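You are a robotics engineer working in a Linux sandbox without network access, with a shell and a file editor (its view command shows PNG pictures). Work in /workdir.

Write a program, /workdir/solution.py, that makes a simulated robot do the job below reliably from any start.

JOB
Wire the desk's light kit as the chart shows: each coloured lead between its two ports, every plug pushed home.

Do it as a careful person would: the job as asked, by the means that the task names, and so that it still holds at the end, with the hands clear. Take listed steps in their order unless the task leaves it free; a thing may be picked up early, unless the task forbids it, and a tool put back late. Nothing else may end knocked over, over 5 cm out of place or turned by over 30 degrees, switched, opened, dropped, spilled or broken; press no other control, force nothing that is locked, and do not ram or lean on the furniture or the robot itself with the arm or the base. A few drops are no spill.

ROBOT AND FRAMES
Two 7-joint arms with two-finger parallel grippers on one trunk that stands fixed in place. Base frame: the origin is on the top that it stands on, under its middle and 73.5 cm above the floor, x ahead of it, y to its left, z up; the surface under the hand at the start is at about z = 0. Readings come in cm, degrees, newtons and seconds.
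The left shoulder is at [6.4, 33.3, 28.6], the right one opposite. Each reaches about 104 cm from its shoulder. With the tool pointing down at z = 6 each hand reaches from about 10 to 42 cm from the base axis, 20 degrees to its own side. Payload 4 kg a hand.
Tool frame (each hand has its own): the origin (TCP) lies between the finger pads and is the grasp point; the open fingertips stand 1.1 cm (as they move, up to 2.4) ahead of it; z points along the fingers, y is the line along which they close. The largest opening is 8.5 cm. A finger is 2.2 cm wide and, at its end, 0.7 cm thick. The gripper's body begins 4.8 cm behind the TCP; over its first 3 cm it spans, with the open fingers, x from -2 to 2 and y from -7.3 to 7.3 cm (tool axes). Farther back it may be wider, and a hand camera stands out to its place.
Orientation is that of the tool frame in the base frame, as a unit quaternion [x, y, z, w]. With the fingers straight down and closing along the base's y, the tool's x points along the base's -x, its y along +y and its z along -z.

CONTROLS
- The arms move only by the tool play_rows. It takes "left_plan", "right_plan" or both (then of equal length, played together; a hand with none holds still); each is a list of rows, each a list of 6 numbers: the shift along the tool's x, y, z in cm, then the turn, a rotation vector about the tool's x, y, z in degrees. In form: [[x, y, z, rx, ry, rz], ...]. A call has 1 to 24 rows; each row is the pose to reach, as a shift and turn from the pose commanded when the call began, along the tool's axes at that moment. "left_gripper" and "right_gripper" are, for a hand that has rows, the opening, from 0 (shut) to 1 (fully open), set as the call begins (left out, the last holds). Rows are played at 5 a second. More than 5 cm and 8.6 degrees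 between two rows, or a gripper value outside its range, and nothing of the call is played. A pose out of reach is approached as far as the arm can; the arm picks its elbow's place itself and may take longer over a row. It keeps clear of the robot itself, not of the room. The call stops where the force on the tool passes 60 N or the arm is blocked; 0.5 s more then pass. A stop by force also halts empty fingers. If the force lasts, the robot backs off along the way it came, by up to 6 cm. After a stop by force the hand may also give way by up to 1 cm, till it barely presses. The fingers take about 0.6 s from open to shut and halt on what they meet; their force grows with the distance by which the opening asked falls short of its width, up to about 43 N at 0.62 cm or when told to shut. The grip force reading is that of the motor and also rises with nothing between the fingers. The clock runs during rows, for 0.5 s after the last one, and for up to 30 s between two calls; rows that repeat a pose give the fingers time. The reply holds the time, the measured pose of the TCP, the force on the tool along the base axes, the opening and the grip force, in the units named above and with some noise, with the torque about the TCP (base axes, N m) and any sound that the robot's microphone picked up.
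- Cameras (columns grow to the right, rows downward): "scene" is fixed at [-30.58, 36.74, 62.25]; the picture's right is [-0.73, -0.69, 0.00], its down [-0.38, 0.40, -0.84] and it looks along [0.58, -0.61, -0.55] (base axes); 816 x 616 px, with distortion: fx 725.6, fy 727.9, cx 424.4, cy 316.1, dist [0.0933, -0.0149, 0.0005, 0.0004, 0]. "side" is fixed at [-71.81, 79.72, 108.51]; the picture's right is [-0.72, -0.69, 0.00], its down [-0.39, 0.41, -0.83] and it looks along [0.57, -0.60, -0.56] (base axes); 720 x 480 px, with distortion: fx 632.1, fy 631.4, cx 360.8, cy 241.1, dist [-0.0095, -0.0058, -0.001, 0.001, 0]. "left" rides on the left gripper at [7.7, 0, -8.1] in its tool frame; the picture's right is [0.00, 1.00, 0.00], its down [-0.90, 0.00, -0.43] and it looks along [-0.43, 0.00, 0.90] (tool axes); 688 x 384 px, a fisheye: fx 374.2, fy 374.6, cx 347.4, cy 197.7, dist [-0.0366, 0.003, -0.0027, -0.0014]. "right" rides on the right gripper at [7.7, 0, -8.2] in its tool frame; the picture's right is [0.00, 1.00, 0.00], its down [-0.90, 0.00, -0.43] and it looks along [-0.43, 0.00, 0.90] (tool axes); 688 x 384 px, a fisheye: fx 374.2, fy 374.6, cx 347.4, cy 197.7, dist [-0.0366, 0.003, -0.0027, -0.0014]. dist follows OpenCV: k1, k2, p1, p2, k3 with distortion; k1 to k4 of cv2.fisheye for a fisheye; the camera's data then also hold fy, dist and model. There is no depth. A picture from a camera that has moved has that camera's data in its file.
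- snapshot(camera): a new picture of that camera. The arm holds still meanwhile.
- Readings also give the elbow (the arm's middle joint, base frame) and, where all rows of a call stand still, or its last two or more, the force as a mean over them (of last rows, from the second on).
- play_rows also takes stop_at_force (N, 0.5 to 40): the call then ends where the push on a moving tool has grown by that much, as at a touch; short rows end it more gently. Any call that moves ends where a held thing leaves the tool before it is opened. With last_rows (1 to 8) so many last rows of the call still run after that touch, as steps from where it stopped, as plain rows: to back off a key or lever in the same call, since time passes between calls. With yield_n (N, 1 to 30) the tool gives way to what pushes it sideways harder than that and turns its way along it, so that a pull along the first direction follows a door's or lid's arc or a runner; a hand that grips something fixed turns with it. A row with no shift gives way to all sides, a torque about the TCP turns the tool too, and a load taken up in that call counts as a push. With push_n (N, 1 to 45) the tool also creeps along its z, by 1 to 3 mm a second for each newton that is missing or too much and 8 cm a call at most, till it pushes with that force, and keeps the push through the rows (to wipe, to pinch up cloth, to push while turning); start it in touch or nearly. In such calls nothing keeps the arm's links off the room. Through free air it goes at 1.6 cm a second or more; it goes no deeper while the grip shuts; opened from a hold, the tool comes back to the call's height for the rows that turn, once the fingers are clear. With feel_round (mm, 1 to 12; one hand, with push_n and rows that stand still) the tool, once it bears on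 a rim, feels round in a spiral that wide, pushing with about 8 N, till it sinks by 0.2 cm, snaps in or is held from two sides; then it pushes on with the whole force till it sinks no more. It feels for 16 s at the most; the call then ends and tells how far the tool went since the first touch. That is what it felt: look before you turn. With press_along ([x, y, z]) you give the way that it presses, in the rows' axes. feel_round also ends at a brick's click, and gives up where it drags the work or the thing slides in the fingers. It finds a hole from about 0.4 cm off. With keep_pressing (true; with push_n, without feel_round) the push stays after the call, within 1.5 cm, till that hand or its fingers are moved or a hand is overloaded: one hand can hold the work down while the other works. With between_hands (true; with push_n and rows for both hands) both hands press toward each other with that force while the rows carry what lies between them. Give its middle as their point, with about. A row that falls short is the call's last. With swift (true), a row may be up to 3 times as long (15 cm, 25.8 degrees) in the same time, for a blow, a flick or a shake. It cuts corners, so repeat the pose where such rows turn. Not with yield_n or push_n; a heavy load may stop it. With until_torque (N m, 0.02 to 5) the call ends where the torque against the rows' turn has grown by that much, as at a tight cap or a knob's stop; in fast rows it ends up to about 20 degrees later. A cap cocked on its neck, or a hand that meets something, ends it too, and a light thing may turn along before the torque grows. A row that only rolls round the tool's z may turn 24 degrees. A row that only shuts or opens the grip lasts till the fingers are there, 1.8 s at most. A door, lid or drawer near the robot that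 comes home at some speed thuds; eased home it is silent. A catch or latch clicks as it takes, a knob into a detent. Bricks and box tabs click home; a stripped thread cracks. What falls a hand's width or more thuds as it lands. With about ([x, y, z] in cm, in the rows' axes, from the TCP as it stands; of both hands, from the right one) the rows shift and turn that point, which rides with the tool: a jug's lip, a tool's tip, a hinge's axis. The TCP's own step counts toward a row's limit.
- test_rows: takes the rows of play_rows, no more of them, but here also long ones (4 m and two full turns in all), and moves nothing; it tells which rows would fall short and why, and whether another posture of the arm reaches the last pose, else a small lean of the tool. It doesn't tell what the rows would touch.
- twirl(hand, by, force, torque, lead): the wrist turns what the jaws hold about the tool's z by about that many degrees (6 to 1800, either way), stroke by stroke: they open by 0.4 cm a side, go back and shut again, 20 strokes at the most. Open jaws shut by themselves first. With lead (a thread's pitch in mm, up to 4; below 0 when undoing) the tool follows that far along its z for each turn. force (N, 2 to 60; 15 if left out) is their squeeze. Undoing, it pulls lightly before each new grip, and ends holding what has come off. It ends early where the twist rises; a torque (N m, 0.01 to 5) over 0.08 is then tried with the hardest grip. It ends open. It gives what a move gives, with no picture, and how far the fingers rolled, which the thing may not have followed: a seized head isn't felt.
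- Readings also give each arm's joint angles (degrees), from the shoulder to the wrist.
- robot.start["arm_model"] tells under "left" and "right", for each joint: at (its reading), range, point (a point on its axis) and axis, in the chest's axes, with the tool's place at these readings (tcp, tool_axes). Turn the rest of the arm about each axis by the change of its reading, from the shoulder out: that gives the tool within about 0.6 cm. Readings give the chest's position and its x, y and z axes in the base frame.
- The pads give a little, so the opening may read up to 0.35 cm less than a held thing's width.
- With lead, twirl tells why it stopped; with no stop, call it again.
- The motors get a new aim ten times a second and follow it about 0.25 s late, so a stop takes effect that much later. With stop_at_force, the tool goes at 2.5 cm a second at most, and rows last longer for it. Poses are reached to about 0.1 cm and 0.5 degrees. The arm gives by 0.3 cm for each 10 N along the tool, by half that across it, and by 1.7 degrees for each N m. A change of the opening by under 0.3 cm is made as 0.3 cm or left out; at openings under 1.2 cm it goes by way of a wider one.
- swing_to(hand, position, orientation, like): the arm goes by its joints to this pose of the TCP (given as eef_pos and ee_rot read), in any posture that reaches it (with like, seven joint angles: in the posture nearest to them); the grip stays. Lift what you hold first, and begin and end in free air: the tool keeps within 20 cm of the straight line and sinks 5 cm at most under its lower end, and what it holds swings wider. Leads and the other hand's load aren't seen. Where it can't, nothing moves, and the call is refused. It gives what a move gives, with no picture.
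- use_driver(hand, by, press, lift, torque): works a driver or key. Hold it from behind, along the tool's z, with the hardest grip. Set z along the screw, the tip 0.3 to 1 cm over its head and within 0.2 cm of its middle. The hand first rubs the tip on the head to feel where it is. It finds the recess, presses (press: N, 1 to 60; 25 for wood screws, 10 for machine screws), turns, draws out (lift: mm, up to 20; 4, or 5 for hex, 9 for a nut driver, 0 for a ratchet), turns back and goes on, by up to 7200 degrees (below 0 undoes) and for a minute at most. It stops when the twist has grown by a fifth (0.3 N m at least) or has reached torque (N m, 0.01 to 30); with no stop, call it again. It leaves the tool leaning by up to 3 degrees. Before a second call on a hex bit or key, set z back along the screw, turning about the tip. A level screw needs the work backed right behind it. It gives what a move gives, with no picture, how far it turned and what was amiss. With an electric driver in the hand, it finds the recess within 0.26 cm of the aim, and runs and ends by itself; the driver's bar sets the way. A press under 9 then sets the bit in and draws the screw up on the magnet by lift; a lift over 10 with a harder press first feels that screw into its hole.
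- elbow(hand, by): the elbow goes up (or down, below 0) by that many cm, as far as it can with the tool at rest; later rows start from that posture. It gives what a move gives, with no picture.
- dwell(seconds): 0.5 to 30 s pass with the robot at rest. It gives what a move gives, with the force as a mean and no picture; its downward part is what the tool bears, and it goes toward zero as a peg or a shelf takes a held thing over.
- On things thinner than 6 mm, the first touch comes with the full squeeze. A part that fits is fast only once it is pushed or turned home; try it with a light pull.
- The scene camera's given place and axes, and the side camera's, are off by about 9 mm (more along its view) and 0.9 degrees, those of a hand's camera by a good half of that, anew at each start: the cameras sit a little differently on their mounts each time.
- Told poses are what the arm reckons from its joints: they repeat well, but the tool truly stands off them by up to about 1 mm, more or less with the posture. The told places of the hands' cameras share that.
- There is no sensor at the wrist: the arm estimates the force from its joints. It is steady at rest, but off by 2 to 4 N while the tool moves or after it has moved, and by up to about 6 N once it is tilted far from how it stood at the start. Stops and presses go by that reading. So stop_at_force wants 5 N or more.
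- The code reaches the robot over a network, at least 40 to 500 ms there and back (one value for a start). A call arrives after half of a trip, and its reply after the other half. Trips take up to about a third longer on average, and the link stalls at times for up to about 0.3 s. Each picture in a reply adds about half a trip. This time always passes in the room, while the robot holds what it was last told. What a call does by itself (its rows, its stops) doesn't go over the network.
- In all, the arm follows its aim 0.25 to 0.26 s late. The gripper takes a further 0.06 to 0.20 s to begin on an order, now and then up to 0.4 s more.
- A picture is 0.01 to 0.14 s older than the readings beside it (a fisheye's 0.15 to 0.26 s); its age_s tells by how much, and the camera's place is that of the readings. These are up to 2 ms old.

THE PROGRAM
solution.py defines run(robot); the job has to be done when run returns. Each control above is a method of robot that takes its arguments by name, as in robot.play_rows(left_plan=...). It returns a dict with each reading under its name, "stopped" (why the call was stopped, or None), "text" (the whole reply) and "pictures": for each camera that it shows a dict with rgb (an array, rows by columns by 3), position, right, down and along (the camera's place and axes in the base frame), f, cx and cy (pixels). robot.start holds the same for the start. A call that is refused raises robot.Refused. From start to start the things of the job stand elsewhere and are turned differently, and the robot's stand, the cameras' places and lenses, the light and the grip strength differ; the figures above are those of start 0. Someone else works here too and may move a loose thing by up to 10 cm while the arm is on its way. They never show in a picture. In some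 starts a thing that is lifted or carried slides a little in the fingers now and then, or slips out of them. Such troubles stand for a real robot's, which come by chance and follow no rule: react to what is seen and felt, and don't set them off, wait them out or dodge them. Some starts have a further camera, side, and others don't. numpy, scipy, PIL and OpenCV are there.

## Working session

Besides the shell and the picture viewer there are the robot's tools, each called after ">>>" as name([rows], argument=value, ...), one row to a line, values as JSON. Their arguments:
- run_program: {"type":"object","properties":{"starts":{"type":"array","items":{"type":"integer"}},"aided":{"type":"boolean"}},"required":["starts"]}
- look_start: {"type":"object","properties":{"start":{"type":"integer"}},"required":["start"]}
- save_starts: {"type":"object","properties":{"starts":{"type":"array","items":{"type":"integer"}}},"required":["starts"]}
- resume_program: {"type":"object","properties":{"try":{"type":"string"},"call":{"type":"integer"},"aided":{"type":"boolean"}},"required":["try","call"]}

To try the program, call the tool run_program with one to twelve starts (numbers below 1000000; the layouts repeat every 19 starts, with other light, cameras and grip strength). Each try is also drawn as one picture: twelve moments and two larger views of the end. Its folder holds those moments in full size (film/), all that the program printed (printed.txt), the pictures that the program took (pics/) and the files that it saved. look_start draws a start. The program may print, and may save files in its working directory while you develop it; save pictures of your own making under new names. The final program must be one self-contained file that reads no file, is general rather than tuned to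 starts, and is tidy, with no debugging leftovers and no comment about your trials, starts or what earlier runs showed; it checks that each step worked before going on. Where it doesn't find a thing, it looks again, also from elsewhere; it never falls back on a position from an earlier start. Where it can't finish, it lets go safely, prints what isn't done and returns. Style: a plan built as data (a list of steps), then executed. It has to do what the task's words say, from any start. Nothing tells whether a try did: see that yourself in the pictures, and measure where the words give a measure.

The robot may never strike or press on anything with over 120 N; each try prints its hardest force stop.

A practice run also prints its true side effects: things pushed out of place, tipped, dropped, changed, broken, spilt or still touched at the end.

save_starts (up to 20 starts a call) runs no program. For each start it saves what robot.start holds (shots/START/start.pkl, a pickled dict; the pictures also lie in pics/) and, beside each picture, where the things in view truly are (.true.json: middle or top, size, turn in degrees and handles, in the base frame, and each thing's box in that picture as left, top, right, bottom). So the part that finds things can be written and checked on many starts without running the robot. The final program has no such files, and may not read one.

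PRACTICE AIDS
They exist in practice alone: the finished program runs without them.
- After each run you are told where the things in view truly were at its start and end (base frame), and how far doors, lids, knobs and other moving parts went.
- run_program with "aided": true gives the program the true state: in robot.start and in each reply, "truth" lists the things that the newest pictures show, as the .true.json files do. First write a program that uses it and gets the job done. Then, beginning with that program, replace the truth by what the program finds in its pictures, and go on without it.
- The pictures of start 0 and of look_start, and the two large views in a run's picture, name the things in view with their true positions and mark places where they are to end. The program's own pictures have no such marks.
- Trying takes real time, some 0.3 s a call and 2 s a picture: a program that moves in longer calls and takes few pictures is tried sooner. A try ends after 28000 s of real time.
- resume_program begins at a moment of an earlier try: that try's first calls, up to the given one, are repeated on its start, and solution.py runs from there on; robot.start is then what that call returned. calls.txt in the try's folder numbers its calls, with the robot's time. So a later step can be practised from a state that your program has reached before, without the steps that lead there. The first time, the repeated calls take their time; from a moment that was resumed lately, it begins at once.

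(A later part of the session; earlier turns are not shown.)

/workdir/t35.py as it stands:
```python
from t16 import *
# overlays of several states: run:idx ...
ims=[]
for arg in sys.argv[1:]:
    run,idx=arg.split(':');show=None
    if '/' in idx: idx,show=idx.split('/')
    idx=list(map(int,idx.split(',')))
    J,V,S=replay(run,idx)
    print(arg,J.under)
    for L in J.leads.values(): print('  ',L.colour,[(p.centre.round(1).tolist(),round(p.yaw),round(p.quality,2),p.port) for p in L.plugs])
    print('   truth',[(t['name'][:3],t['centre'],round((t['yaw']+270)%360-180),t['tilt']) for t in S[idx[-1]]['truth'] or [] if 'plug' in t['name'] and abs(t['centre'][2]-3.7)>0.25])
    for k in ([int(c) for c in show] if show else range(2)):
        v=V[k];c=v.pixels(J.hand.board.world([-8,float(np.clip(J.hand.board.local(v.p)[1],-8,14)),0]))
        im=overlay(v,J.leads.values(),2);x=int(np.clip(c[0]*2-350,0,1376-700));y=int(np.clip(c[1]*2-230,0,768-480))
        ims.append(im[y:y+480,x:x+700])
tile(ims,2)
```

```bash
cd /workdir && ls runs | tail -30; python sm.py 018 | cut -c1-220 | awk '/^==/{n=0} {n++; if(n<26)print}' | head -230
```

```text
016_start170
016_start186
016_start205
016_start224
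016_start243
016_start262
017_start134
017_start135
017_start137
017_start138
017_start139
017_start140
017_start142
017_start143
017_start146
017_start152
017_start155
017_start166
018_start0
018_start1
018_start11
018_start12
018_start15
018_start16
018_start17
018_start18
018_start4
018_start5
018_start7
018_start8
== 018_start0
    0.2169159256639207  [ 0.08, 0.07, -0.51, 0.13, 0.01, 0.01] ,  [ 32.47, -15.87, 0.07]  [-0.16, 0.1 , -1.15, -0.24, -0.85, -0.26] ,  [ 32.49, -15.96, 0.07] 0.02624975074756379
 blu SHIFT cord 25,-18>21,-30 l 30,-4,70 F~ o1.7 |c 1.110
 red DIMMER IN l 24,-11,-74 R o2.8 **slide [-0.21  0.   -0.09  0.   -2.65  0.  ] |t0.5 |p0.1
 red POWER 12 V l 21,5,81 R o2.8 |t0.48 **drop at [30.38 -3.71  5.56] |p-0.01
 bla POWER USB l 19,-12,-68 R o2.3 |t0.95 |f-0.05
 bla PAD r 15,15,96 R o3.1 |aim 0.32,-0.25,-1.3 q0.98 |tilt -8.9 q0.9 |t0.74 |p0.33(-0.0,-0.18) NOCLICK |p-0.07(-0.01,-0.16)
 blu DIMMER B r 25,-17,70 R o2.8 **slide [0.11 0.   0.18 0.   6.79 0.  ] |t0.65 |p0.36 NOCLICK **drop at [ 30.26 -20.53   5.3 ] |p-0.78 NOCLICK **drop at [ 31.36 -20.51   5.35] |p-0.8 NOCLICK
 blu STRIP l 26,-36,-51 R~ o2.8 **slide [-0.02  0.   -0.17  0.   -8.49  0.  ] |t0.88 |f0.51(0.04,0.35) |p0.6(-0.0,0.27) NOCLICK |p0.54(-0.02,0.3) NOCLICK |p0.49(-0.03,0.29) NOCLICK |t0.45 |p-0.01
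 blu DIMMER B l 31,-20,0 R o2.8 |t0.41 |p-0.05
 yel DIMMER A l 20,-19,78 R o2.8 |t0.42 |p0.01
 yel SPOT l 19,-32,-91 R~ o2.8 |t0.45 **drop at [ 29.72 -26.93   5.69] |p-0.04
== 018_start1
    0.20237590368060085  [ 0.35, -0.02, -0.12, 0.07, 0.24, -0.26] ,  [ 32.47, -10.97, 0.04]  [-0.34, 0.12, -0.68, -0.29, -0.32, 0.2 ] ,  [ 32.46, -11.01, 0.04] 0.04650266957270808
 bla POWER USB l 17,-19,-64 R o3.1 **slide [ 0.46  0.   -0.18  0.    4.49  0.  ] |held x-0.54 z0.04 p0.0 q0.98 |t0.93 |f-0.07
 red POWER 12 V r 19,16,69 R o2.8 **drop at [29.13  1.27  5.54] |t-0.69 !!push_home it slipped out of the fingers
 red POWER 12 V r 29,3,4 R~ o2.8 |tilt -6.9 q0.98 **slide [ 0.04  0.    0.04  0.   -1.6   0.  ] |t0.46 |p-0.0
 bla SHIFT cord 14,1>16,5 r 9,6,138 F~ o1.7 |c -0.04
 bla PAD r 12,10,109 R o3.1 |t0.43 |p-0.05
 blu SHIFT cord 25,-24>18,-21 l 28,-14,77 F o1.7 |c 0.050
 yel SHIFT cord 26,-17>18,-10 l 30,-30,-72 R o1.7 |c 0.050
 yel SPOT l 25,-22,-62 R o2.8 **slide [0.39 0.   0.08 0.   7.05 0.  ] |held x-0.36 z-0.1 p0.0 q0.88 |t0.8 |f-0.25(-0.04,0.15)
 yel DIMMER A l 21,-5,80 R o2.8 |t0.48 |p0.0
 red DIMMER IN l 14,-3,-109 R o2.8 |t0.45 |p0.01
 blu DIMMER B l 14,-11,117 F o2.8 **drop at [ 26.78 -15.47   7.06] |t-0.75 !!push_home it slipped out of the fingers
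 blu STRIP l 23,-31,-58 R o2.8 |t0.49 |p-0.01
 blu SHIFT cord 21,-25>22,-30 l 27,-13,44 F o1.7 |c -0.24
 blu DIMMER B l 25,-17,55 R o2.3 |tilt -15.2 q0.98 **slide [0.2  0.   0.09 0.   5.37 0.  ] |held x-0.25 z-0.03 p0.0 q0.99 **drop at [ 29.93 -15.49   5.27] |t0.5 |p0.01
== 018_start11
    0.20998355352536  [ 0.68, 0.19, 0.24, 0.06, -0.68, -0.04] ,  [ 32.41, -21.05, -0.08]  [-0.33, 0.33, 0.11, -0.37, -0.02, 0.6 ] ,  [ 32.4 , -21.09, -0.08] 0.044754683727367024
 blu STRIP l 27,-38,-44 R~ o2.8 r-10 **slide [ 0.17  0.   -0.12  0.    3.63  0.  ] |held x-0.25 z-0.05 p0.0 q0.98 |t0.4 |p-0.02(0.03,-0.21)
 blu DIMMER B l 15,-23,109 F~ o2.8 |t0.38 |p-0.09
 yel DIMMER A l 22,-24,66 R o2.3 |t0.48 **drop at [ 30.32 -21.02   5.62] |p0.01
 yel SHIFT cord 18,-26>20,-24 l 17,-37,-99 F o1.7 |c 0.200
 yel SHIFT cord 18,-26>17,-16 l 20,-35,-76 F~ o1.7 |c 1.110
 yel SHIFT cord 15,-21>14,-16 l 13,-27,-114 R~ o1.7 |c -0.04
 yel SPOT l 11,-22,-128 R~ o2.8 **slide [ 0.08  0.   -0.17  0.   -5.33  0.  ] |held x-0.21 z-0.0 p0.0 q0.9 |t0.53 |p0.39 NOCLICK |p0.34 NOCLICK |p-0.11
 bla SHIFT cord 25,-2>20,1 l 29,-16,-76 F o1.7 |c -0.04
 bla POWER USB l 25,-12,-63 R o3.1 |tilt 6.4 q0.96 |t0.36 |p-0.1
 bla PAD l 27,11,43 R~ o3.1 |tilt -4.9 q0.85 |t0.38 |p-0.13
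 red POWER 12 V l 20,9,76 R o2.8 |t0.44 **drop at [30.64 -8.82  5.48] |p0.01
 red DIMMER IN l 19,-22,-76 R o2.8 |t0.52 |p-0.06
== 018_start12
    0.2704447092229748  [-0.08, -0.28, 0.27, -0.58, 0.02, 0.04] ,  [ 32.46, -30.97, -0.05]  [ 0.56, -0.28, 0.69, -0.19, -0.05, 0.4 ] ,  [ 32.43, -30.97, -0.05] 0.033310773849341536
 blu STRIP r 25,-58,-84 R o2.3 |t0.38 |p-0.07
 blu SHIFT>25,-33 l 29,-34,37 R~ o2.2
 blu DIMMER B l 25,-33,9 R o2.8 **slide [-0.36  0.    0.14  0.   -7.06  0.  ] |held x0.43 z-0.13 p0.0 q0.97 |t0.7 |p0.73 NOCLICK |p0.29(0.04,0.34) NOCLICK |p-0.3
 yel SPOT r 21,-57,-70 R o2.8 **slide [-0.5   0.    0.17  0.    8.59  0.  ] **drop at [ 26.94 -42.38   8.13] !!bring it slipped out of the fingers
 yel DIMMER A l 18,-29,67 R o2.8 |t0.49 |p-0.01
 yel SHIFT cord 21,-33>23,-26 l 27,-46,-32 R o1.7 |c 1.110
 yel SPOT l 26,-30,-57 R o2.8 r-18 |t0.51 |p0.4 NOCLICK |p-0.03
 yel DIMMER A l 21,-33,66 R o2.8 **drop at [ 27.18 -31.01   8.14] !!bring it slipped out of the fingers
 yel SHIFT cord 23,-34>21,-27 l 26,-35,15 R o1.7 |c None !!take_aim the cord is not where it was
 yel SHIFT cord 23,-34>19,-28 l 26,-35,15 R o1.7 |c None !!take_aim the cord is not where it was
 bla SHIFT cord 25,-18>21,-15 l 28,-25,-72 R o1.7 |c 0.050
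 bla POWER USB l 25,-23,-71 R o3.1 |t0.49 |p-0.01
 bla PAD l 27,1,39 R~ o2.6 **drop at [26.96  0.12  5.98] !!bring it slipped out of the fingers
 bla PAD l 28,0,41 R~ o2.6 |t0.46 |p-0.07
 red POWER 12 V l 23,1,63 R o2.8 **drop at [23.38 -0.26  8.1 ] !!bring it slipped out of the fingers
 red POWER 12 V l 24,1,58 R o2.8 **slide [ 0.18  0.   -0.13  0.   -4.49  0.  ] |held x-0.28 z0.05 p0.0 q0.98 |t0.49 |p0.4 NOCLICK |p0.01
 red SHIFT cord 17,-23>25,-22 l 17,-32,-89 R~ o1.7 |c 1.110
 red DIMMER IN l 26,-33,-71 R~ o2.8 **slide [ 0.25  0.   -0.08  0.    4.02  0.  ] |held x-0.31 z-0.04 p0.0 q0.99 |t0.41 |p-0.03
 yel SHIFT cord 22,-34>20,-27 l 26,-36,11 R o1.7 |c None !!take_aim the cord is not where it was
 yel SHIFT cord 19,-31>20,-34 l 20,-28,72 R~ o1.7 |c None !!take_aim the cord is not where it was
 yel SHIFT cord 22,-35>21,-28 l 26,-36,9 R o1.7 |c None !!take_aim the cord is not where it was
 yel SHIFT cord 19,-30>21,-31 l 20,-27,73 R~ o1.7 |c None !!take_aim the cord is not where it was
 yel SHIFT cord 22,-34>21,-27 l 26,-36,11 R o1.7 |c None !!take_aim the cord is not where it was
== 018_start15
    0.169503881772801  [ 0.18, -0.3 , -0.42, -0.14, 0.09, -0.09] ,  [ 27.52, -20.99, 0.19]  [-0.2 , -0.17, -0.64, -0.31, -0.01, 0.29] ,  [ 27.51, -20.98, 0.19] 0.018837735966351122
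 bla SHIFT cord 20,-5>16,-5 l 25,9,70 F o1.7 |c 0.100
 bla PAD l 21,7,61 R o3.1 |tilt -6.3 q0.93 **slide [-0.34  0.    0.05  0.   -3.63  0.  ] |held x0.26 z-0.13 p0.0 q0.98 |t0.37 |p-0.1
 bla POWER USB l 19,-10,-65 R o3.1 |tilt 4.0 q0.97 **drop at [19.59 -8.01  8.16] !!bring it slipped out of the fingers
 bla POWER USB l 20,-8,-54 R o3.1 |tilt 4.7 q0.96 |t0.86 |f-0.16
 red DIMMER IN l 14,-19,-59 R o2.8 |t0.43 |p-0.04
 red POWER 12 V l 10,-1,115 F~ o2.8 |held x0.09 z0.03 p0.0 q0.84 |t0.31 |p-0.15
 yel SPOT r 19,-48,-73 R~ o2.8 |t0.46 |p-0.04
 blu SHIFT cord 22,-41>19,-42 l 26,-49,-71 R~ o1.7 |c 0.150
 blu STRIP r 24,-51,-65 R~ o2.8 **slide [-0.13  0.    0.02  0.    6.08  0.  ] |t0.71 |p0.09
 blu DIMMER B l 22,-26,32 R o2.8 |t0.49 |p0.04
 yel SHIFT>11,-17 l 17,-19,60 R o2.2
 yel DIMMER A l 11,-17,84 R o2.8 |aim 0.04,0.06,0.5 q0.84 **slide [-0.35  0.   -0.07  0.   -3.4   0.  ] **drop at [ 16.69 -19.17   8.17] !!bring it slipped out of the fingers
 yel SHIFT>11,-16 l 17,-19,49 R o2.2
 yel DIMMER A l 11,-17,77 R o2.8 |aim -0.01,0.01,0.5 q0.83 |t0.44 |p-0.01
== 018_start16
    0.26481608863913525  [-0.32, -0.26, 0.56, -0.53, 0.02, -0.3 ] ,  [ 32.54, -10.95, -0.04]  [-0.19, 0.6 , -0.01, 0.51, 0.02, -0.33] ,  [ 32.46, -11.01, -0.04] 0.04091758545546533
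 red POWER 12 V l 18,7,47 R o2.8 **slide [-0.14  0.   -0.03  0.   -2.5   0.  ] |t0.54 |p0.01
 red SHIFT cord 14,-5>23,-10 l 10,-10,-129 F~ o1.7 |c 0.300
 red DIMMER IN l 18,-15,-129 R o2.8 **slide [ 0.43  0.   -0.18  0.    8.56  0.  ] |held x-0.57 z-0.01 p0.0 q0.95 |t0.99 |f-0.23
 bla POWER USB l 19,-10,-66 R o3.1 **slide [ 0.44  0.   -0.09  0.    6.22  0.  ] |held x-0.63 z-0.03 p0.0 q0.95 |t1.04 |f-0.08
 bla PAD r 13,20,109 R~ o3.1 |tilt -8.0 q0.92 **slide [-0.43  0.    0.14  0.    6.62  0.  ] |held x0.41 z-0.02 p0.0 q0.97 **drop at [26.97 15.96  7.58] |t-0.88 !!push_home it slipped out of the fingers
 bla PAD r 28,17,24 R o3.1 **drop at [27.7  16.76  8.2 ] !!bring it slipped out of the fingers
 bla PAD r 29,19,29 R~ o3.1 **drop at [28.23 18.22  2.55] |t0.46 |p-0.1
 blu DIMMER B r 25,-13,82 R o2.8 |t0.58 |p-0.06
 blu STRIP l 25,-31,-60 R o2.8 |tilt -5.1 q0.94 **slide [-0.14  0.   -0.1   0.   -6.95  0.  ] |t0.8 |f0.25(0.13,0.55) |p0.46(0.09,0.34) NOCLICK |p0.37(0.08,0.35) NOCLICK |p-0.59(0.09,0.24)
 yel DIMMER A l 13,-10,87 R o2.8 **slide [-0.05  0.    0.11  0.    7.35  0.  ] **drop at [ 29.62 -10.97   5.34] |t-0.66 !!push_home it slipped out of the fingers
 yel SPOT l 18,-27,-91 R~ o2.8 |tilt -4.5 q0.96 |t0.57 |p-0.01
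 yel DIMMER A l 30,-10,24 R~ o2.3 |t0.54 |p0.03
== 018_start17
    0.18312258625239547  [ 0.44, 0.08, -0.42, 0.41, -0.17, 0.28] ,  [ 32.55, -11.05, 0.08]  [-0.12, 0.05, -0.47, 0.27, -0.19, 0.21] ,  [ 32.47, -10.95, 0.08] 0.04153793991798585
 blu STRIP l 26,-39,-75 R~ o2.8 |t0.52 |p0.0
 blu DIMMER B l 26,-15,47 R o2.8 |t0.46 |p0.03
 yel DIMMER A l 17,-5,66 R o2.8 |t0.49 |p0.01
 yel SPOT l 16,-26,-108 R~ o2.8 **drop at [ 15.76 -25.55   5.54] !!bring it slipped out of the fingers
 yel SPOT l 16,-26,-106 R~ o2.8 **slide [-0.3   0.    0.05  0.   -6.87  0.  ] |held x0.33 z-0.12 p0.0 q0.91 |t0.84 |f0.12(-0.02,0.72) |p0.45(0.01,0.36) NOCLICK |p0.37(-0.03,0.37) NOCLICK |p0.21(-0.04,0.41) NOCLICK |held 
 bla SHIFT cord 25,2>20,0 l 29,18,73 R o1.7 |c 0.100
 bla PAD l 27,15,53 R~ o3.1 |tilt -4.9 q0.93 |t0.43 |p-0.12
 bla POWER USB l 23,-2,-75 R o3.1 |t0.48 **drop at [30.45  7.2   5.61] |p-0.06
 red SHIFT>16,16 r 21,23,89 R o2.2
 red POWER 12 V r 15,20,109 R~ o2.8 |t0.45 **drop at [30.44  1.2   5.63] |p-0.04
 red SHIFT cord 25,2>25,4 r 31,-0,-62 F~ o1.7 |c 1.110
 red POWER 12 V r 31,1,-1 R o2.8 |aim 0.15,-0.1,-4.6 q0.83 |t0.42 **drop at [30.35  1.21  5.54] |p-0.08
 red SHIFT cord 23,4>27,4 r 31,-0,-57 R o1.7 |c -0.04
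 red SHIFT cord 22,20>16,13 r 22,22,104 R o1.7 |c None !!take_aim the cord is not where it was
 red SHIFT cord 22,19>17,14 l 22,22,105 R~ o1.7 |c None !!take_aim the cord is not where it was
 red SHIFT cord 25,18>21,16 r 26,22,91 F~ o1.7 |c None !!take_aim the cord is not where it was
 red SHIFT cord 22,20>13,11 r 22,22,104 F o1.7 |c None !!take_aim the cord is not where it was
 red SHIFT cord 24,20>16,14 r 24,22,99 R o1.7 |c None !!take_aim the cord is not where it was
 red SHIFT cord 21,17>18,12 r 19,22,116 F o1.7 |c None !!take_aim the cord is not where it was
 red SHIFT cord 22,19>12,10 r 22,22,105 R o1.7 |c None !!take_aim the cord is not where it was
 red SHIFT cord 22,19>19,15 r 22,22,104 F o1.7 |c None !!take_aim the cord is not where it was
 red SHIFT cord 22,19>15,14 r 22,22,104 F~ o1.7 |c None !!take_aim the cord is not where it was
 red SHIFT cord 22,20>17,15 r 22,22,105 R o1.7 |c None !!take_aim the cord is not where it was
== 018_start18
    0.23284535149926205  [-0.16, -0.31, -1.74, 0.15, 0.09, 0.02] ,  [ 32.48, -21.03, -0.08]  [-0.05, -0.12, 0.08, 0.01, -0.29, 0.05] ,  [ 32.48, -21.03, -0.08] 0.05743236017880955
 blu STRIP r 26,-48,-79 R~ o2.8 **drop at [ 26.43 -44.04   8.24] !!bring it slipped out of the fingers
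 blu STRIP r 25,-47,-75 R~ o2.8 |t0.34 |p-0.11
 blu DIMMER B l 28,-23,45 R~ o2.8 **slide [-0.47  0.   -0.18  0.   -6.61  0.  ] |held x0.38 z-0.05 p0.0 q0.98 |t0.6 |p0.47(-0.01,0.15) NOCLICK |p0.4 NOCLICK |p0.32(-0.04,0.15) NOCLICK |held x0.37 z-0.06 p0.0 q0.99 |t0.85
 yel DIMMER A l 22,-21,63 R o2.8 **slide [-0.01  0.   -0.03  0.    7.01  0.  ] **drop at [ 22.14 -20.77   4.78] !!bring it slipped out of the fingers
 yel DIMMER A l 22,-20,63 R o2.8 |t0.41 **drop at [ 30.82 -21.03   5.54] |p-0.02
 yel SHIFT cord 19,-26>25,-15 l 17,-37,-98 F o1.7 |c 0.150
 yel SPOT l 11,-22,-155 R~ o2.8 |tilt -5.5 q0.98 **drop at [ 15.72 -24.09   8.3 ] !!bring it slipped out of the fingers
 bla SHIFT cord 25,-4>18,-5 l 30,-16,-69 F o1.7 |c -0.04
 yel SHIFT cord 10,-15>13,-14 l 6,-14,165 F~ o1.7 |c None !!take_aim the cord is not where it was
 yel SHIFT cord 10,-15>13,-17 l 7,-14,165 F o1.7 |c None !!take_aim the cord is not where it was
 bla POWER USB l 24,-15,-53 R o3.1 |aim 0.07,0.02,0.3 q0.87 **slide [ 0.42  0.   -0.16  0.   -5.21  0.  ] !!bring the lead is caught, or the arm can't go on
 bla POWER USB l 24,-15,-55 R~ o3.1 |tilt -5.6 q0.88 **slide [-0.39  0.    0.06  0.   -1.26  0.  ] !!bring the lead is caught, or the arm can't go on
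 bla POWER USB l 24,-15,-54 R o3.1 |tilt 4.8 q0.88 !!bring it slipped out of the fingers
 bla POWER USB l 25,-16,-61 R o3.1 |aim 0.1,-0.04,0.5 q0.72 |tilt -12.2 q0.75 |t0.4 |p-0.02
 yel SPOT l 25,-14,-121 R o2.8 |t0.49 |p-0.01
 red DIMMER IN l 15,-16,-89 R o2.8 |t0.5 |p-0.01
 red SHIFT cord 18,-6>16,-10 l 17,0,97 F o1.7 |c -0.04
 bla PAD l 24,10,51 R o3.1 |tilt -11.8 q0.84 **slide [ 0.35  0.    0.17  0.   -0.47  0.  ] |held x-0.38 z-0.17 p0.0 q0.94 |t0.93 |f-0.15
 red POWER 12 V l 15,-4,98 R o2.8 |t0.33 |p-0.1
 yel SHIFT cord 27,-32>28,-31 l 5,-39,-150 F o1.7 |c -0.14 !!bring the lead is caught, or the arm can't go on
 yel SPOT l 30,-32,0 R~ o2.8 |t0.43 |p-0.03
 yel SHIFT cord 17,-41>20,-40 l 10,-46,-128 F~ o1.7 |c None !!take_aim the cord is not where it was
 yel SHIFT cord 15,-43>22,-44 l 10,-46,-128 F~ o1.7 |c None !!take_aim the cord is not where it was
== 018_start4
    0.1796327380203022  [-0.34, -0.63, 1.19, -0.2 , -0.26, 0.32] ,  [ 32.49, -10.98, -0.05]  [ 0.26, -0.01, 0.25, 0.26, -0.18, 0.19] ,  [ 32.54, -11.02, -0.05] 0.031884220204051
 bla PAD l 24,4,44 R o3.1 |t0.53 |p-0.02
 blu STRIP l 20,-38,-90 R o2.8 |t0.62 |p-0.13
 blu DIMMER B l 26,-14,40 R o2.8 **slide [ 0.38  0.    0.05  0.   -3.21  0.  ] |held x-0.3 z0.01 p0.0 q0.97 **drop at [ 28.83 -15.44   5.77] |t-0.66 !!push_home it slipped out of the fingers
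 blu DIMMER B l 30,-16,15 R o2.8 |t0.35 |p-0.05
 yel DIMMER A l 19,-4,72 R o2.8 |t0.52 |p0.01
 yel SPOT l 19,-28,-91 R~ o2.8 |t0.42 |p-0.07
 bla SHIFT>21,-1 l 14,-0,-92 F~ o2.5 |aim 0.15,-0.23,-5.8 q0.97 |tilt -11.9 q0.93 **drop at [17.75 -1.25  5.61] !!bring it slipped out of the fingers
 bla POWER USB l 18,0,-97 R o3.1 **drop at [18.54  1.16  8.16] !!bring it slipped out of the fingers
 bla POWER USB l 19,1,-86 R o3.1 **slide [-0.25  0.    0.07  0.   -2.3   0.  ] |held x0.23 z0.01 p0.0 q0.97 |t0.79 |f-0.15(0.03,0.32) |p-0.13
 red DIMMER IN l 7,-18,-97 R~ o2.8 **slide [-0.43  0.    0.05  0.    7.54  0.  ] |held x0.34 z-0.07 p0.0 q0.97 |t0.54 |p-0.01(0.07,-0.16)
 red POWER 12 V l 17,8,92 R o2.8 |t0.45 |p-0.04
== 018_start5
    0.2581504363907112  [ 0.21, 0.09, 0.15, -0.34, 0.4 , 0.11] ,  [ 32.42, -11.02, -0.16]  [ 0.73, -0.19, -0.3 , -0.18, 0.03, 0.38] ,  [ 32.45, -11.1 , -0.16] 0.09421077860133925
 bla SHIFT cord 25,6>19,1 l 30,19,70 R o1.7 |c 0.050
 bla PAD l 25,14,63 R o3.1 |t0.49 |p-0.0
 yel SPOT l 29,-29,-46 R~ o2.3 **slide [ 0.14  0.    0.01  0.   -8.11  0.  ] |t0.74 |p0.59(-0.03,0.22) NOCLICK |p0.58(-0.06,0.23) NOCLICK |p0.24(-0.04,0.34) NOCLICK |t0.34 |p-0.11
 blu DIMMER B l 27,-13,52 R~ o2.8 |t0.39 |p-0.08
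 yel DIMMER A l 18,-7,86 R o2.8 |t0.43 |p-0.04
 blu STRIP l 18,-32,-98 F~ o2.8 r-18 |t0.68 |p0.64 NOCLICK |p0.63 NOCLICK |p0.61 NOCLICK |t0.58 |p0.27(0.16,0.06) NOCLICK |p0.21 NOCLICK |p-0.21
 red SHIFT cord 17,6>16,-7 l 20,9,50 R~ o1.7 |c 0.100
 bla POWER USB l 22,-2,-83 R o3.1 |held x-0.08 z-0.05 p0.0 q0.84 |t0.49 |p-0.01
 red POWER 12 V l 19,-4,44 R o2.8 **slide [-0.07  0.    0.15  0.    5.96  0.  ] |t0.87 |f-0.08
 red DIMMER IN l 13,-13,-121 R o2.8 **slide [-0.09  0.   -0.16  0.    3.4   0.  ] |t1.01 |f-0.04(0.02,-0.21)
== 018_start7
    0.21353790005522771  [ 0.21, 0.13, 0.71, -0.03, -0. , 0.01] ,  [ 32.47, -10.92, 0.02]  [-0.2 , -0.39, 0.2 , -0.29, -0.39, 0.21] ,  [ 32.49, -10.99, 0.02] 0.02972975704499126
 blu DIMMER B l 26,-13,84 R o2.8 **slide [ 0.04  0.    0.17  0.   -5.19  0.  ] |t0.77 |f0.16(-0.11,0.42) |p0.22(-0.09,0.34) NOCLICK **drop at [ 30.45 -15.5    5.75] |p-0.32(-0.07,0.34)
 blu STRIP l 26,-31,-55 R o2.8 |t0.48 |p-0.04
 yel DIMMER A l 18,-5,70 R o2.8 **slide [ 0.15  0.   -0.14  0.   -2.17  0.  ] |held x-0.25 z0.0 p0.0 q0.91 |t0.51 **drop at [ 30.39 -11.     5.58] |p-0.02
 yel SPOT l 17,-27,-100 R~ o2.8 **slide [-0.26  0.   -0.05  0.   -6.01  0.  ] |held x0.3 z-0.08 p0.0 q0.92 |t0.88 |f0.1(-0.11,0.5) |p0.34(-0.11,0.15) NOCLICK |p0.28(-0.12,0.16) NOCLICK |p-0.74(-0.11,0.17)
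 bla SHIFT cord 25,9>21,4 l 29,19,71 R o1.7 |c 1.110
 bla PAD l 23,14,79 R o3.1 |tilt -9.0 q0.94 **slide [-0.44  0.    0.01  0.   -5.4   0.  ] |held x0.4 z-0.13 p0.0 q0.99 |t0.53 |p-0.05
 red DIMMER IN l 9,-12,-99 R o2.8 |t0.45 |p-0.03
 red SHIFT cord 18,4>19,-3 l 20,10,69 F o1.7 |c 0.150
 bla POWER USB l 23,-0,-66 R o3.1 **slide [0.04 0.   0.09 0.   6.34 0.  ] |held x-0.17 z-0.15 p0.0 q0.97 |t0.94 |f-0.12
 red POWER 12 V l 14,6,114 R o2.8 |t0.49 |p-0.01
== 018_start8
    0.2452346188233226  [ 0.25, -0.02, 0.8 , 0.39, -0.34, 0.22] ,  [ 32.48, -26.08, -0.09]  [ 0.14, -0.01, -1.29, 0.18, -0.27, -0.2 ] ,  [ 32.45, -26. , -0.09] 0.03836782070570665
 bla SHIFT cord 26,-10>19,-8 l 31,-21,-72 R~ o1.7 |c 0.050
 bla PAD l 27,4,43 R o3.1 |t0.47 |p0.01
 bla POWER USB l 25,-15,-63 R o3.1 |t0.46 |p0.01
 red POWER 12 V l 17,-2,63 R o2.8 |t0.45 |p0.02
 blu DIMMER B l 27,-28,78 R~ o2.8 |tilt -4.5 q0.97 |t0.74 |p0.03
 blu STRIP r 25,-47,-63 R~ o2.8 **slide [0.28 0.   0.09 0.   2.32 0.  ] **drop at [ 29.17 -43.11   5.6 ] |t-0.89 !!push_home it slipped out of the fingers
 blu STRIP r 30,-41,-13 R o2.8 |t0.5 |p-0.09
 yel DIMMER A l 19,-20,63 R o2.8 |t0.53 |p0.08
 yel SHIFT cord 19,-30>20,-26 l 16,-42,-106 F~ o1.7 |c -0.09
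 yel SPOT l 18,-38,-91 R o2.8 r-10 **drop at [ 26.95 -36.76   8.09] !!bring it slipped out of the fingers
 yel SPOT l 28,-38,-34 R~ o2.8 r-10 |aim 0.01,0.21,-5.2 q0.93 |tilt -11.4 q0.95 **drop at [ 27.23 -37.6    3.74] |held x0.28 z-0.18 p0.0 q0.81 **drop at [ 28.76 -36.64   5.71] |t-0.9 !!push_home it slipped out of the fin
 yel SPOT l 29,-38,-23 R~ o2.8 |aim -0.06,0.2,-4.7 q0.9 |tilt -8.0 q0.94 **slide [-0.18  0.    0.16  0.   -2.16  0.  ] |t0.89 |f0.79(1.03,0.42) |p0.8(1.03,0.39) NOCLICK |p0.72(0.8,0.39) NOCLICK |p0.74(0.76,0.42) NOCLICK 
 red DIMMER IN l 13,-26,-114 F~ o2.8 |tilt 4.1 q0.98 |held x0.1 z0.03 p0.0 q0.76 |t0.26 |p-0.25
```

```bash
cd /workdir && grep -n -i "pop" runs/018*/log.txt | cut -c1-260; grep -h -o "w [0-9.]* \[.*\] " runs/01[678]*/log.txt | sed 's/w [0-9.]* //' | cut -c1-80| sort | uniq -c | sort -rn | head -20; cat sv.py
```

```text
runs/018_start12/log.txt:497:      play left 1 None [ 23.38 -26.45  12.  ] [ 23.44 -26.49  12.06] F [2.0, 0.9, 0.1] w 1.78 pop  420.2
runs/018_start12/log.txt:2340:      play right 10 None [ 28.39 -40.88   5.76] [ 27.21 -40.52   5.75] F [-6.0, 5.2, 3.2] w 0.3 pop stopped in row 10 (right hand): the force on the tool changed by as much as was asked; the commanded pose now lies on the row's li
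runs/018_start17/log.txt:793:      play right 15 None [27.07  1.29  8.07] [27.04  1.28  8.06] F [0.1, -0.1, 0.9] w 1.37 pop  622.4
runs/018_start18/log.txt:1245:      play left 16 None [26.99 -2.77  8.22] [27.   -2.73  8.26] F [-0.7, -2.5, -2.4] w 1.73 pop  738.5
runs/018_start18/log.txt:1808:      play left 15 None [ 26.51 -32.35   4.62] [ 26.13 -32.25   4.87] F [-6.8, -0.3, -1.1] w 0.16 pop  1075.7
import sys,re
# list surveys with following carry
L=open(f'/workdir/runs/{sys.argv[1]}/log.txt').read().splitlines();cur=[];n=0
for l in L:
    t=l.strip()
    m=re.match(r'SHOT (\d+) survey',t)
    if m: cur.append(m[1])
    elif t.startswith('CARRY'):
        print(','.join(cur),' '.join(t.split()[1:9])[:70]);cur=[];n+=1
        if n>=int(sys.argv[2]): break
    elif t.startswith('SETBACK'): print('      ',t)
```

```bash
cd /workdir && python sv.py 018_start17 14; python sm.py 01 2>/dev/null | grep -E "^== 01[0-7]" | awk '{s=$2; sub(/.*start/,"",s); if (s%19==17) print $2}'; grep -n "STRIP" runs/018_start1/log.txt | cut -c1-150
```

```text
13,14 blue STRIP left [ 26.07 -39.23 0.7 ]
17,18 blue DIMMER B left [ 25.75 -14.7 0.7
21,22 yellow DIMMER A left [17.4 -4.6 0.7] 66
25,26 yellow SPOT left [ 15.5 -26.47 0.7 ]
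       SETBACK bring it slipped out of the fingers
28,29 yellow SPOT left [ 15.54 -25.69 0.7 ]
33,34 black None left [29.46 18.1 0.6 ] 73
36,37 black PAD left [26.97 14.66 0.6 ] 53
40,41 black POWER USB left [23.4 -2.22 0.6 ]
44,45 red None right [21.47 23.33 0.7 ] 89
47,48 red POWER 12 V right [15.39 20.26 0.7
51,52 red None right [30.86 -0.01 0.7 ] -62
54,55 red POWER 12 V right [30.71 1.35 3.7
58,59 red None right [30.79 -0.07 0.7 ] -57
61,62,63,64,65 red None right [21.8 22.35 0.7 ] 104
010_start112
81:   port STRIP 0.08 -2.11 False
98:  rank blue STRIP [ 28.99 -38.15   0.7 ] -71 0.98 harm 13.7 way None
166:   port STRIP 0.08 -2.07 False
182:  rank blue STRIP [ 29.01 -38.12   0.7 ] -70 0.99 harm 13.7 way None
255:   port STRIP 0.08 -2.02 False
271:  rank blue STRIP [ 29.   -38.21   0.7 ] -71 0.98 harm 13.9 way None
335:   port STRIP 0.08 -2.04 False
351:  rank blue STRIP [ 28.98 -38.23   0.7 ] -71 0.98 harm 13.9 way None
406:   port STRIP 0.07 -1.93 False
421:  rank blue STRIP [ 28.99 -38.08   0.7 ] -71 0.98 harm 13.9 way None
477:   port STRIP 0.08 -2.01 False
491:  rank blue STRIP [ 28.99 -38.19   0.7 ] -71 0.99 harm 13.9 way None
542:   port STRIP 0.08 -2.11 False
557:  rank blue STRIP [ 27.24 -33.04   0.7 ] -54 0.97 harm 13.7 way 0.7
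606:   port STRIP 0.08 -2.16 False
620:  rank blue STRIP [ 27.23 -33.05   0.7 ] -54 0.99 harm 8.5 way 0.6
677:   port STRIP 0.07 -2.17 False
690:  rank blue STRIP [ 27.23 -33.06   0.7 ] -54 0.99 harm 6.5 way 0.7
739:   port STRIP 0.08 -2.16 False
752:  rank blue STRIP [ 27.25 -33.04   0.7 ] -54 0.98 harm 5.0 way 0.7
796:   port STRIP 0.08 -2.16 False
807:  rank blue STRIP [ 27.25 -33.06   0.7 ] -54 0.98 harm 5.0 way 0.6
856:   port STRIP 0.08 -2.17 False
867:  rank blue STRIP [ 23.16 -31.22   0.7 ] -58 0.98 harm 5.0 way 0.0
869:CARRY blue STRIP left [ 23.16 -31.22   0.7 ] -58 grasp [ 22.93 -30.86   2.54] [ 0.04 -0.06 -1.  ] REV goal [ 30.57 -28.12   5.54] None 0.4 2.8 0 [
911:   port STRIP 0.98 -0.02 True
956:   port STRIP 0.99 0.22 True
1013:   port STRIP 0.98 0.22 True
```

```bash
cd /workdir && python t35.py 018_start17:29,29/0 018_start17:33,34 018_start17:44,45/0 018_start17:47,48/0 018_start17:51,52/0 2>&1 | cut -c1-250 | tail -40; sed -n 905,1020p runs/018_start1/log.txt | grep -v "cand\|rank\|port " | cut -c1-220
```

```text
018_start17:29,29/0 {'black': {'red'}, 'red': set(), 'yellow': set(), 'blue': set()}
   black [([29.5, 18.1, 0.6], 73, np.float32(0.97), None), ([29.2, -6.4, 0.6], -68, np.float32(0.96), None)]
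   red [([22.1, 23.0, 0.7], 93, np.float32(0.99), None), ([30.7, 0.3, 0.7], -52, np.float32(0.98), None)]
   yellow [([31.1, -11.1, 3.7], 0, np.float32(0.96), 'DIMMER A'), ([15.5, -25.8, 0.7], -105, np.float32(0.98), None)]
   blue [([31.2, -15.6, 3.7], 0, np.float32(0.98), 'DIMMER B'), ([31.2, -28.2, 3.7], 0, np.float32(0.99), 'STRIP')]
   truth [('bla', [29.4, 18.0, 0.6], 74, 90), ('bla', [29.0, -6.1, 0.6], -68, 90), ('red', [22.0, 23.1, 0.7], 93, 90), ('red', [30.6, 0.4, 0.7], -52, 89), ('yel', [15.4, -25.6, 0.7], -105, 90)]
018_start17:33,34 {'black': {'red'}, 'red': set(), 'yellow': set(), 'blue': {'yellow'}}
   black [([29.2, -6.3, 0.6], -67, np.float32(0.96), None), ([29.5, 18.1, 0.6], 73, np.float32(0.93), None)]
   red [([22.1, 23.0, 0.7], 94, np.float32(0.98), None), ([30.7, 0.4, 0.7], -51, np.float32(0.98), None)]
   yellow [([31.1, -11.0, 3.7], 0, np.float32(0.96), 'DIMMER A'), ([31.1, -22.1, 3.7], 0, np.float32(0.97), 'SPOT')]
   blue [([31.2, -15.6, 3.7], 0, np.float32(0.98), 'DIMMER B'), ([31.1, -28.2, 3.7], 0, np.float32(0.99), 'STRIP')]
   truth [('bla', [29.4, 18.0, 0.6], 74, 90), ('bla', [29.0, -6.1, 0.6], -68, 90), ('red', [22.0, 23.1, 0.7], 93, 90), ('red', [30.6, 0.4, 0.7], -52, 89)]
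018_start17:44,45/0 {'black': {'red'}, 'red': set(), 'yellow': set(), 'blue': {'yellow'}}
   black [([31.4, 16.0, 3.7], 0, np.float32(0.78), 'PAD'), ([31.3, 7.2, 3.7], 0, np.float32(0.89), 'POWER USB')]
   red [([29.5, 0.5, 0.7], -53, np.float32(0.98), None), ([21.5, 23.3, 0.7], 89, np.float32(0.98), None)]
   yellow [([31.1, -11.1, 3.7], 0, np.float32(0.97), 'DIMMER A'), ([31.1, -22.1, 3.7], 0, np.float32(0.96), 'SPOT')]
   blue [([31.2, -15.6, 3.7], 0, np.float32(0.98), 'DIMMER B'), ([31.2, -28.2, 3.7], 0, np.float32(0.99), 'STRIP')]
   truth [('red', [21.4, 23.4, 0.7], 88, 90), ('red', [29.4, 0.6, 0.7], -53, 90)]
018_start17:47,48/0 {'black': set(), 'red': {'black'}, 'yellow': set(), 'blue': {'yellow'}}
   black [([31.3, 16.1, 3.7], 0, np.float32(0.77), 'PAD'), ([31.2, 7.3, 3.7], 0, np.float32(0.9), 'POWER USB')]
   red [([30.9, -0.0, 0.7], -61, np.float32(0.99), None), ([15.4, 20.3, 0.7], 109, np.float32(0.98), None)]
   yellow [([31.0, -10.9, 3.7], 0, np.float32(0.97), 'DIMMER A'), ([31.0, -22.0, 3.7], 0, np.float32(0.98), 'SPOT')]
   blue [([31.1, -15.4, 3.7], 0, np.float32(0.99), 'DIMMER B'), ([31.1, -28.1, 3.7], 0, np.float32(0.98), 'STRIP')]
   truth [('red', [15.4, 20.1, 0.7], 108, 90), ('red', [30.9, -0.2, 0.7], -61, 90)]
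018_start17:51,52/0 {'black': {'red'}, 'red': set(), 'yellow': set(), 'blue': {'yellow'}}
   black [([31.3, 16.1, 3.7], 0, np.float32(0.77), 'PAD'), ([31.2, 7.3, 3.7], 0, np.float32(0.9), 'POWER USB')]
   red [([30.9, 1.3, 3.7], 0, np.float32(0.77), 'POWER 12 V'), ([30.9, -0.0, 0.7], -62, np.float32(0.77), None)]
   yellow [([31.0, -10.9, 3.7], 0, np.float32(0.97), 'DIMMER A'), ([31.0, -22.0, 3.7], 0, np.float32(0.97), 'SPOT')]
   blue [([31.1, -15.4, 3.7], 0, np.float32(0.99), 'DIMMER B'), ([31.1, -28.1, 3.7], 0, np.float32(0.98), 'STRIP')]
   truth [('red', [30.9, -0.2, 0.8], 117, 96)]
  under {'black': {'red'}, 'red': set(), 'yellow': {'blue'}, 'blue': set()}
 step decide left 683
CARRY blue None left [ 27.08 -12.81   0.7 ] 44 grasp [ 20.79 -24.78   2.62] [ 0.  0. -1.] FWD goal [ 22.34 -30.3    2.77] [ 20.79 -24.78   1.7 ] 7.3 1.7 0.0 [ 75.  48.  -1.  68.   1.  64. -16.]
OUTCOME (array([ 26.31, -15.69,   0.7 ]), 32, np.float64(0.3488872204034931), np.float64(0.7424831067672423)) -19 True 2.5
 step use left 683
 step approach left 683
      play left 3 1.7 [24.5   4.03 27.21] [24.48  4.01 27.19] F [2.0, 0.4, 1.7] w 1.67 None  688.5
      swing left [ 20.79 -24.78  11.62] [-0.02  0.06  0.01] [ 75.  48.  -1.  68.   1.  64. -16.] [ 74.  48.  -3.  68.   3.  64. -17.] None 691.9
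 step take_aim left 692
    SHOT 60 take_aim [('bla', [31.0, 16.0, 3.7], 0, 90), ('bla', [31.0, 7.1, 3.7], 1, 91), ('red', [31.0, 1.3, 3.7], -2, 89), ('red', [31.0, -6.5, 3.7], -1, 90), ('yel', [31.0, -11.0, 3.7], 0, 90), ('yel', [30.9, -22.0, 
    aim cord -0.2499999999999991
 step pinch left 692
      play left 2 None [ 21.01 -24.66   8.62] [ 21.03 -24.69   8.66] F [1.6, 1.4, 1.4] w 1.67 None  693.5
      play left 17 None [ 21.01 -24.66   2.62] [ 20.99 -24.63   2.62] F [1.7, 3.6, 1.3] w 1.67 None  697.5
      play left 3 0 [ 21.01 -24.66   2.62] [ 20.99 -24.63   2.63] F [1.6, 3.6, 1.3] w 0.19 None  699.0
 step bring left 699
      play left 20 None [ 22.34 -30.3    5.27] [ 22.31 -30.26   5.24] F [2.5, 1.0, 2.0] w 0.19 None  703.7
 step set_down left 704
      play left 8 None [ 22.34 -30.3    2.77] [ 22.33 -30.26   2.78] F [0.5, 2.4, 0.7] w 0.19 None  706.0
 step let_go left 706
      play left 3 1.7 [ 22.34 -30.3    2.77] [ 22.33 -30.26   2.79] F [0.5, 2.3, 0.7] w 1.73 None  707.4
      play left 4 None [ 22.34 -30.3    7.77] [ 22.38 -30.24   7.68] F [1.7, 3.6, -0.7] w 1.73 None  708.9
      play left 2 None [ 22.34 -30.3   12.  ] [ 22.65 -30.06  11.64] F [5.3, 5.7, -4.2] w 1.76 None  710.0
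      play left 4 None [ 23.32 -22.17  16.  ] [ 23.31 -22.19  16.05] F [2.1, 0.9, 0.1] w 1.73 None  711.7
 step survey left 712
      swing left [ 24.51 -23.97  27.21] [-0.02  0.01 -0.02] [ 85.  42.  26.  53. -12.  85. -65.] [ 84.  42.  22.  53. -10.  85. -66.] None 716.0
      play left 3 8.5 [ 24.51 -23.97  27.21] [ 24.48 -23.95  27.19] F [2.4, 1.3, 0.9] w 8.53 None  718.3
    SHOT 61 survey [('bla', [31.0, 16.0, 3.7], 0, 90), ('bla', [31.0, 7.1, 3.7], 1, 91), ('red', [31.0, 1.3, 3.7], -2, 89), ('red', [31.0, -6.5, 3.7], -1, 90), ('yel', [31.0, -11.0, 3.7], 0, 90), ('yel', [30.9, -22.0, 3.
      swing left [24.5   4.03 27.21] [-0.01 -0.02  0.03] [ 47.   6. -16. 107.   7.  65. -65.] [ 49.   6. -14. 107.   6.  65. -65.] None 721.8
    SHOT 62 survey [('bla', [31.0, 16.0, 3.7], 0, 90), ('bla', [31.0, 7.1, 3.7], 1, 91), ('red', [31.0, 1.3, 3.7], -2, 89), ('red', [31.0, -6.5, 3.7], -1, 90), ('yel', [31.0, -11.0, 3.7], 0, 90), ('yel', [30.9, -22.0, 3.
  under {'black': {'red'}, 'red': set(), 'yellow': {'blue'}, 'blue': set()}
 step decide left 722
CARRY blue DIMMER B left [ 24.58 -17.09   0.7 ] 55 grasp [ 24.41 -17.34   2.5 ] [ 0.  0. -1.] REV goal [ 30.69 -15.47   5.5 ] None 1.1 2.3 0 [  77.   41.   12.   84.   -9.   56. -118.]
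 step use left 722
 step approach left 722
      play left 3 2.3 [24.5   4.03 27.21] [24.5   3.99 27.21] F [2.4, 0.2, 1.1] w 2.27 None  726.3
      swing left [ 24.41 -17.34  11.5 ] [ 0.05 -0.01 -0.03] [  77.   41.   12.   84.   -9.   56. -118.] [  76.   41.   11.   83.   -9.   56. -118.] None 729.8
 step take_aim left 730
    SHOT 63 take_aim [('bla', [31.0, 16.0, 3.7], 0, 90), ('bla', [31.0, 7.1, 3.7], 1, 91), ('red', [31.0, 1.3, 3.7], -2, 89), ('red', [31.0, -6.5, 3.7], -1, 90), ('yel', [31.0, -11.0, 3.7], 0, 90), ('yel', [30.9, -22.0, 
    aim [-0.06 -0.21  0.  ] 2.9 0.97
    tilt -15.2 [0.11 0.14 0.51] 0.98
 step pinch left 730
      play left 3 None [ 25.33 -16.     8.61] [ 25.37 -16.     8.62] F [2.7, 1.4, -0.3] w 2.27 None  731.7
      play left 16 None [ 24.59 -17.19   2.78] [ 24.57 -17.24   2.81] F [1.3, 2.5, 1.5] w 2.27 None  735.5
      play left 3 0 [ 24.59 -17.19   2.78] [ 24.58 -17.24   2.82] F [1.3, 2.4, 1.5] w 1.35 None  737.2
FAULT slide [0.2  0.   0.09 0.   5.37 0.  ]
 step bring left 737
      play left 22 None [ 27.09 -15.47   8.1 ] [ 27.1  -15.52   8.07] F [0.1, 1.7, 0.2] w 1.35 None  742.3
 step push_home left 742
    SHOT 64 line_up [('bla', [31.0, 16.0, 3.7], 0, 90), ('bla', [31.0, 7.1, 3.7], 1, 91), ('red', [31.0, 1.3, 3.7], -2, 89), ('red', [31.0, -6.5, 3.7], -1, 90), ('yel', [31.0, -11.0, 3.7], 0, 90), ('yel', [30.9, -22.0, 3
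    held [-0.25  0.   -0.03] [0. 0. 0.] 0.99 believed [ 27.67 -15.52   6.34]
      play left 8 None [ 28.92 -15.47   5.41] [ 28.92 -15.52   5.41] F [2.0, 2.1, -0.6] w 1.35 None  744.9
      play left 7 None [ 30.55 -15.47   5.41] [ 29.93 -15.49   5.27] F [-8.4, 1.8, 2.1] w 1.35 None  747.0
FAULT drop at [ 29.93 -15.49   5.27] ['<genexpr>', 'move', 'push_home', 'run']
      play left 4 3.6 [ 30.55 -15.47   5.41] [ 29.93 -15.49   5.27] F [0.5, 1.2, 2.1] w 3.65 None  749.1
      play left 3 0 [ 30.55 -15.47   5.41] [ 29.92 -15.49   5.27] F [0.6, 1.7, 1.9] w 1.35 None  751.0
      play left 6 None [ 31.72 -15.47   5.41] [ 30.02 -15.47   5.28] F [0.1, -1.0, 2.6] w 1.35 None stopped in row 3 (left hand): the force on the tool changed by as much as was asked; the commanded pose now lies on the 
    touch 0.5 [-0.5   0.   -0.13]
      play left 14 None [ 31.82 -15.47   5.28] [ 30.51 -15.48   5.33] F [-18.6, 6.0, 2.2] w 1.35 snap  755.8
    pushed 0.01 [-0.01 -0.01 -0.08] True
      play left 1 None [ 30.51 -15.47   5.28] [ 30.47 -15.47   5.3 ] F [-1.7, 0.8, -2.5] w 1.35 None  756.7
 step let_go left 757
      play left 3 2.35 [ 30.51 -15.47   5.28] [ 30.51 -15.44   5.45] F [1.7, 2.7, 1.5] w 2.32 None  758.2
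      play left 4 None [ 30.04 -15.47  10.26] [ 30.02 -15.44  10.44] F [0.9, 2.4, -0.9] w 2.32 None  759.7
      play left 1 None [ 30.04 -15.47  12.  ] [ 30.   -15.46  12.13] F [3.1, 0.7, 1.8] w 2.32 None  760.6
      play left 3 None [ 30.04 -15.47  16.  ] [ 29.95 -15.46  16.15] F [0.6, 2.2, 1.3] w 2.32 None  762.1
 step survey left 762
      swing left [ 24.51 -23.97  27.21] [-0.01  0.   -0.07] [ 76.  41.   4.  53.   2.  85. -73.] [ 76.  41.   3.  53.   3.  85. -74.] None 764.3
      play left 3 8.5 [ 24.51 -23.97  27.21] [ 24.49 -23.97  27.19] F [-0.8, 0.4, 1.0] w 8.53 None  766.0
    SHOT 65 survey [('bla', [31.0, 16.0, 3.7], 0, 90), ('bla', [31.0, 7.1, 3.7], 1, 91), ('red', [31.0, 1.3, 3.7], -2, 89), ('red', [31.0, -6.5, 3.7], -1, 90), ('yel', [31.0, -11.0, 3.7], 0, 90), ('yel', [30.9, -22.0, 3.
      swing left [24.5   4.03 27.21] [ 0.04 -0.02 -0.03] [ 47.   6. -16. 107.   7.  65. -65.] [ 47.   6. -16. 107.   7.  64. -65.] None 769.5
    SHOT 66 survey [('bla', [31.0, 16.0, 3.7], 0, 90), ('bla', [31.0, 7.1, 3.7], 1, 91), ('red', [31.0, 1.3, 3.7], -2, 89), ('red', [31.0, -6.5, 3.7], -1, 90), ('yel', [31.0, -11.0, 3.7], 0, 90), ('yel', [30.9, -22.0, 3.
  under {'black': {'red'}, 'red': set(), 'yellow': {'blue'}, 'blue': set()}
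 step decide left 770
      swing left [25.99 55.02 36.  ] [-0.03  0.    0.04] [-62.  -2. -13.  98.  -0.  83.  49.] [-51.  -2.  -3.  99.  -0.  83.  48.] None 777.2
```

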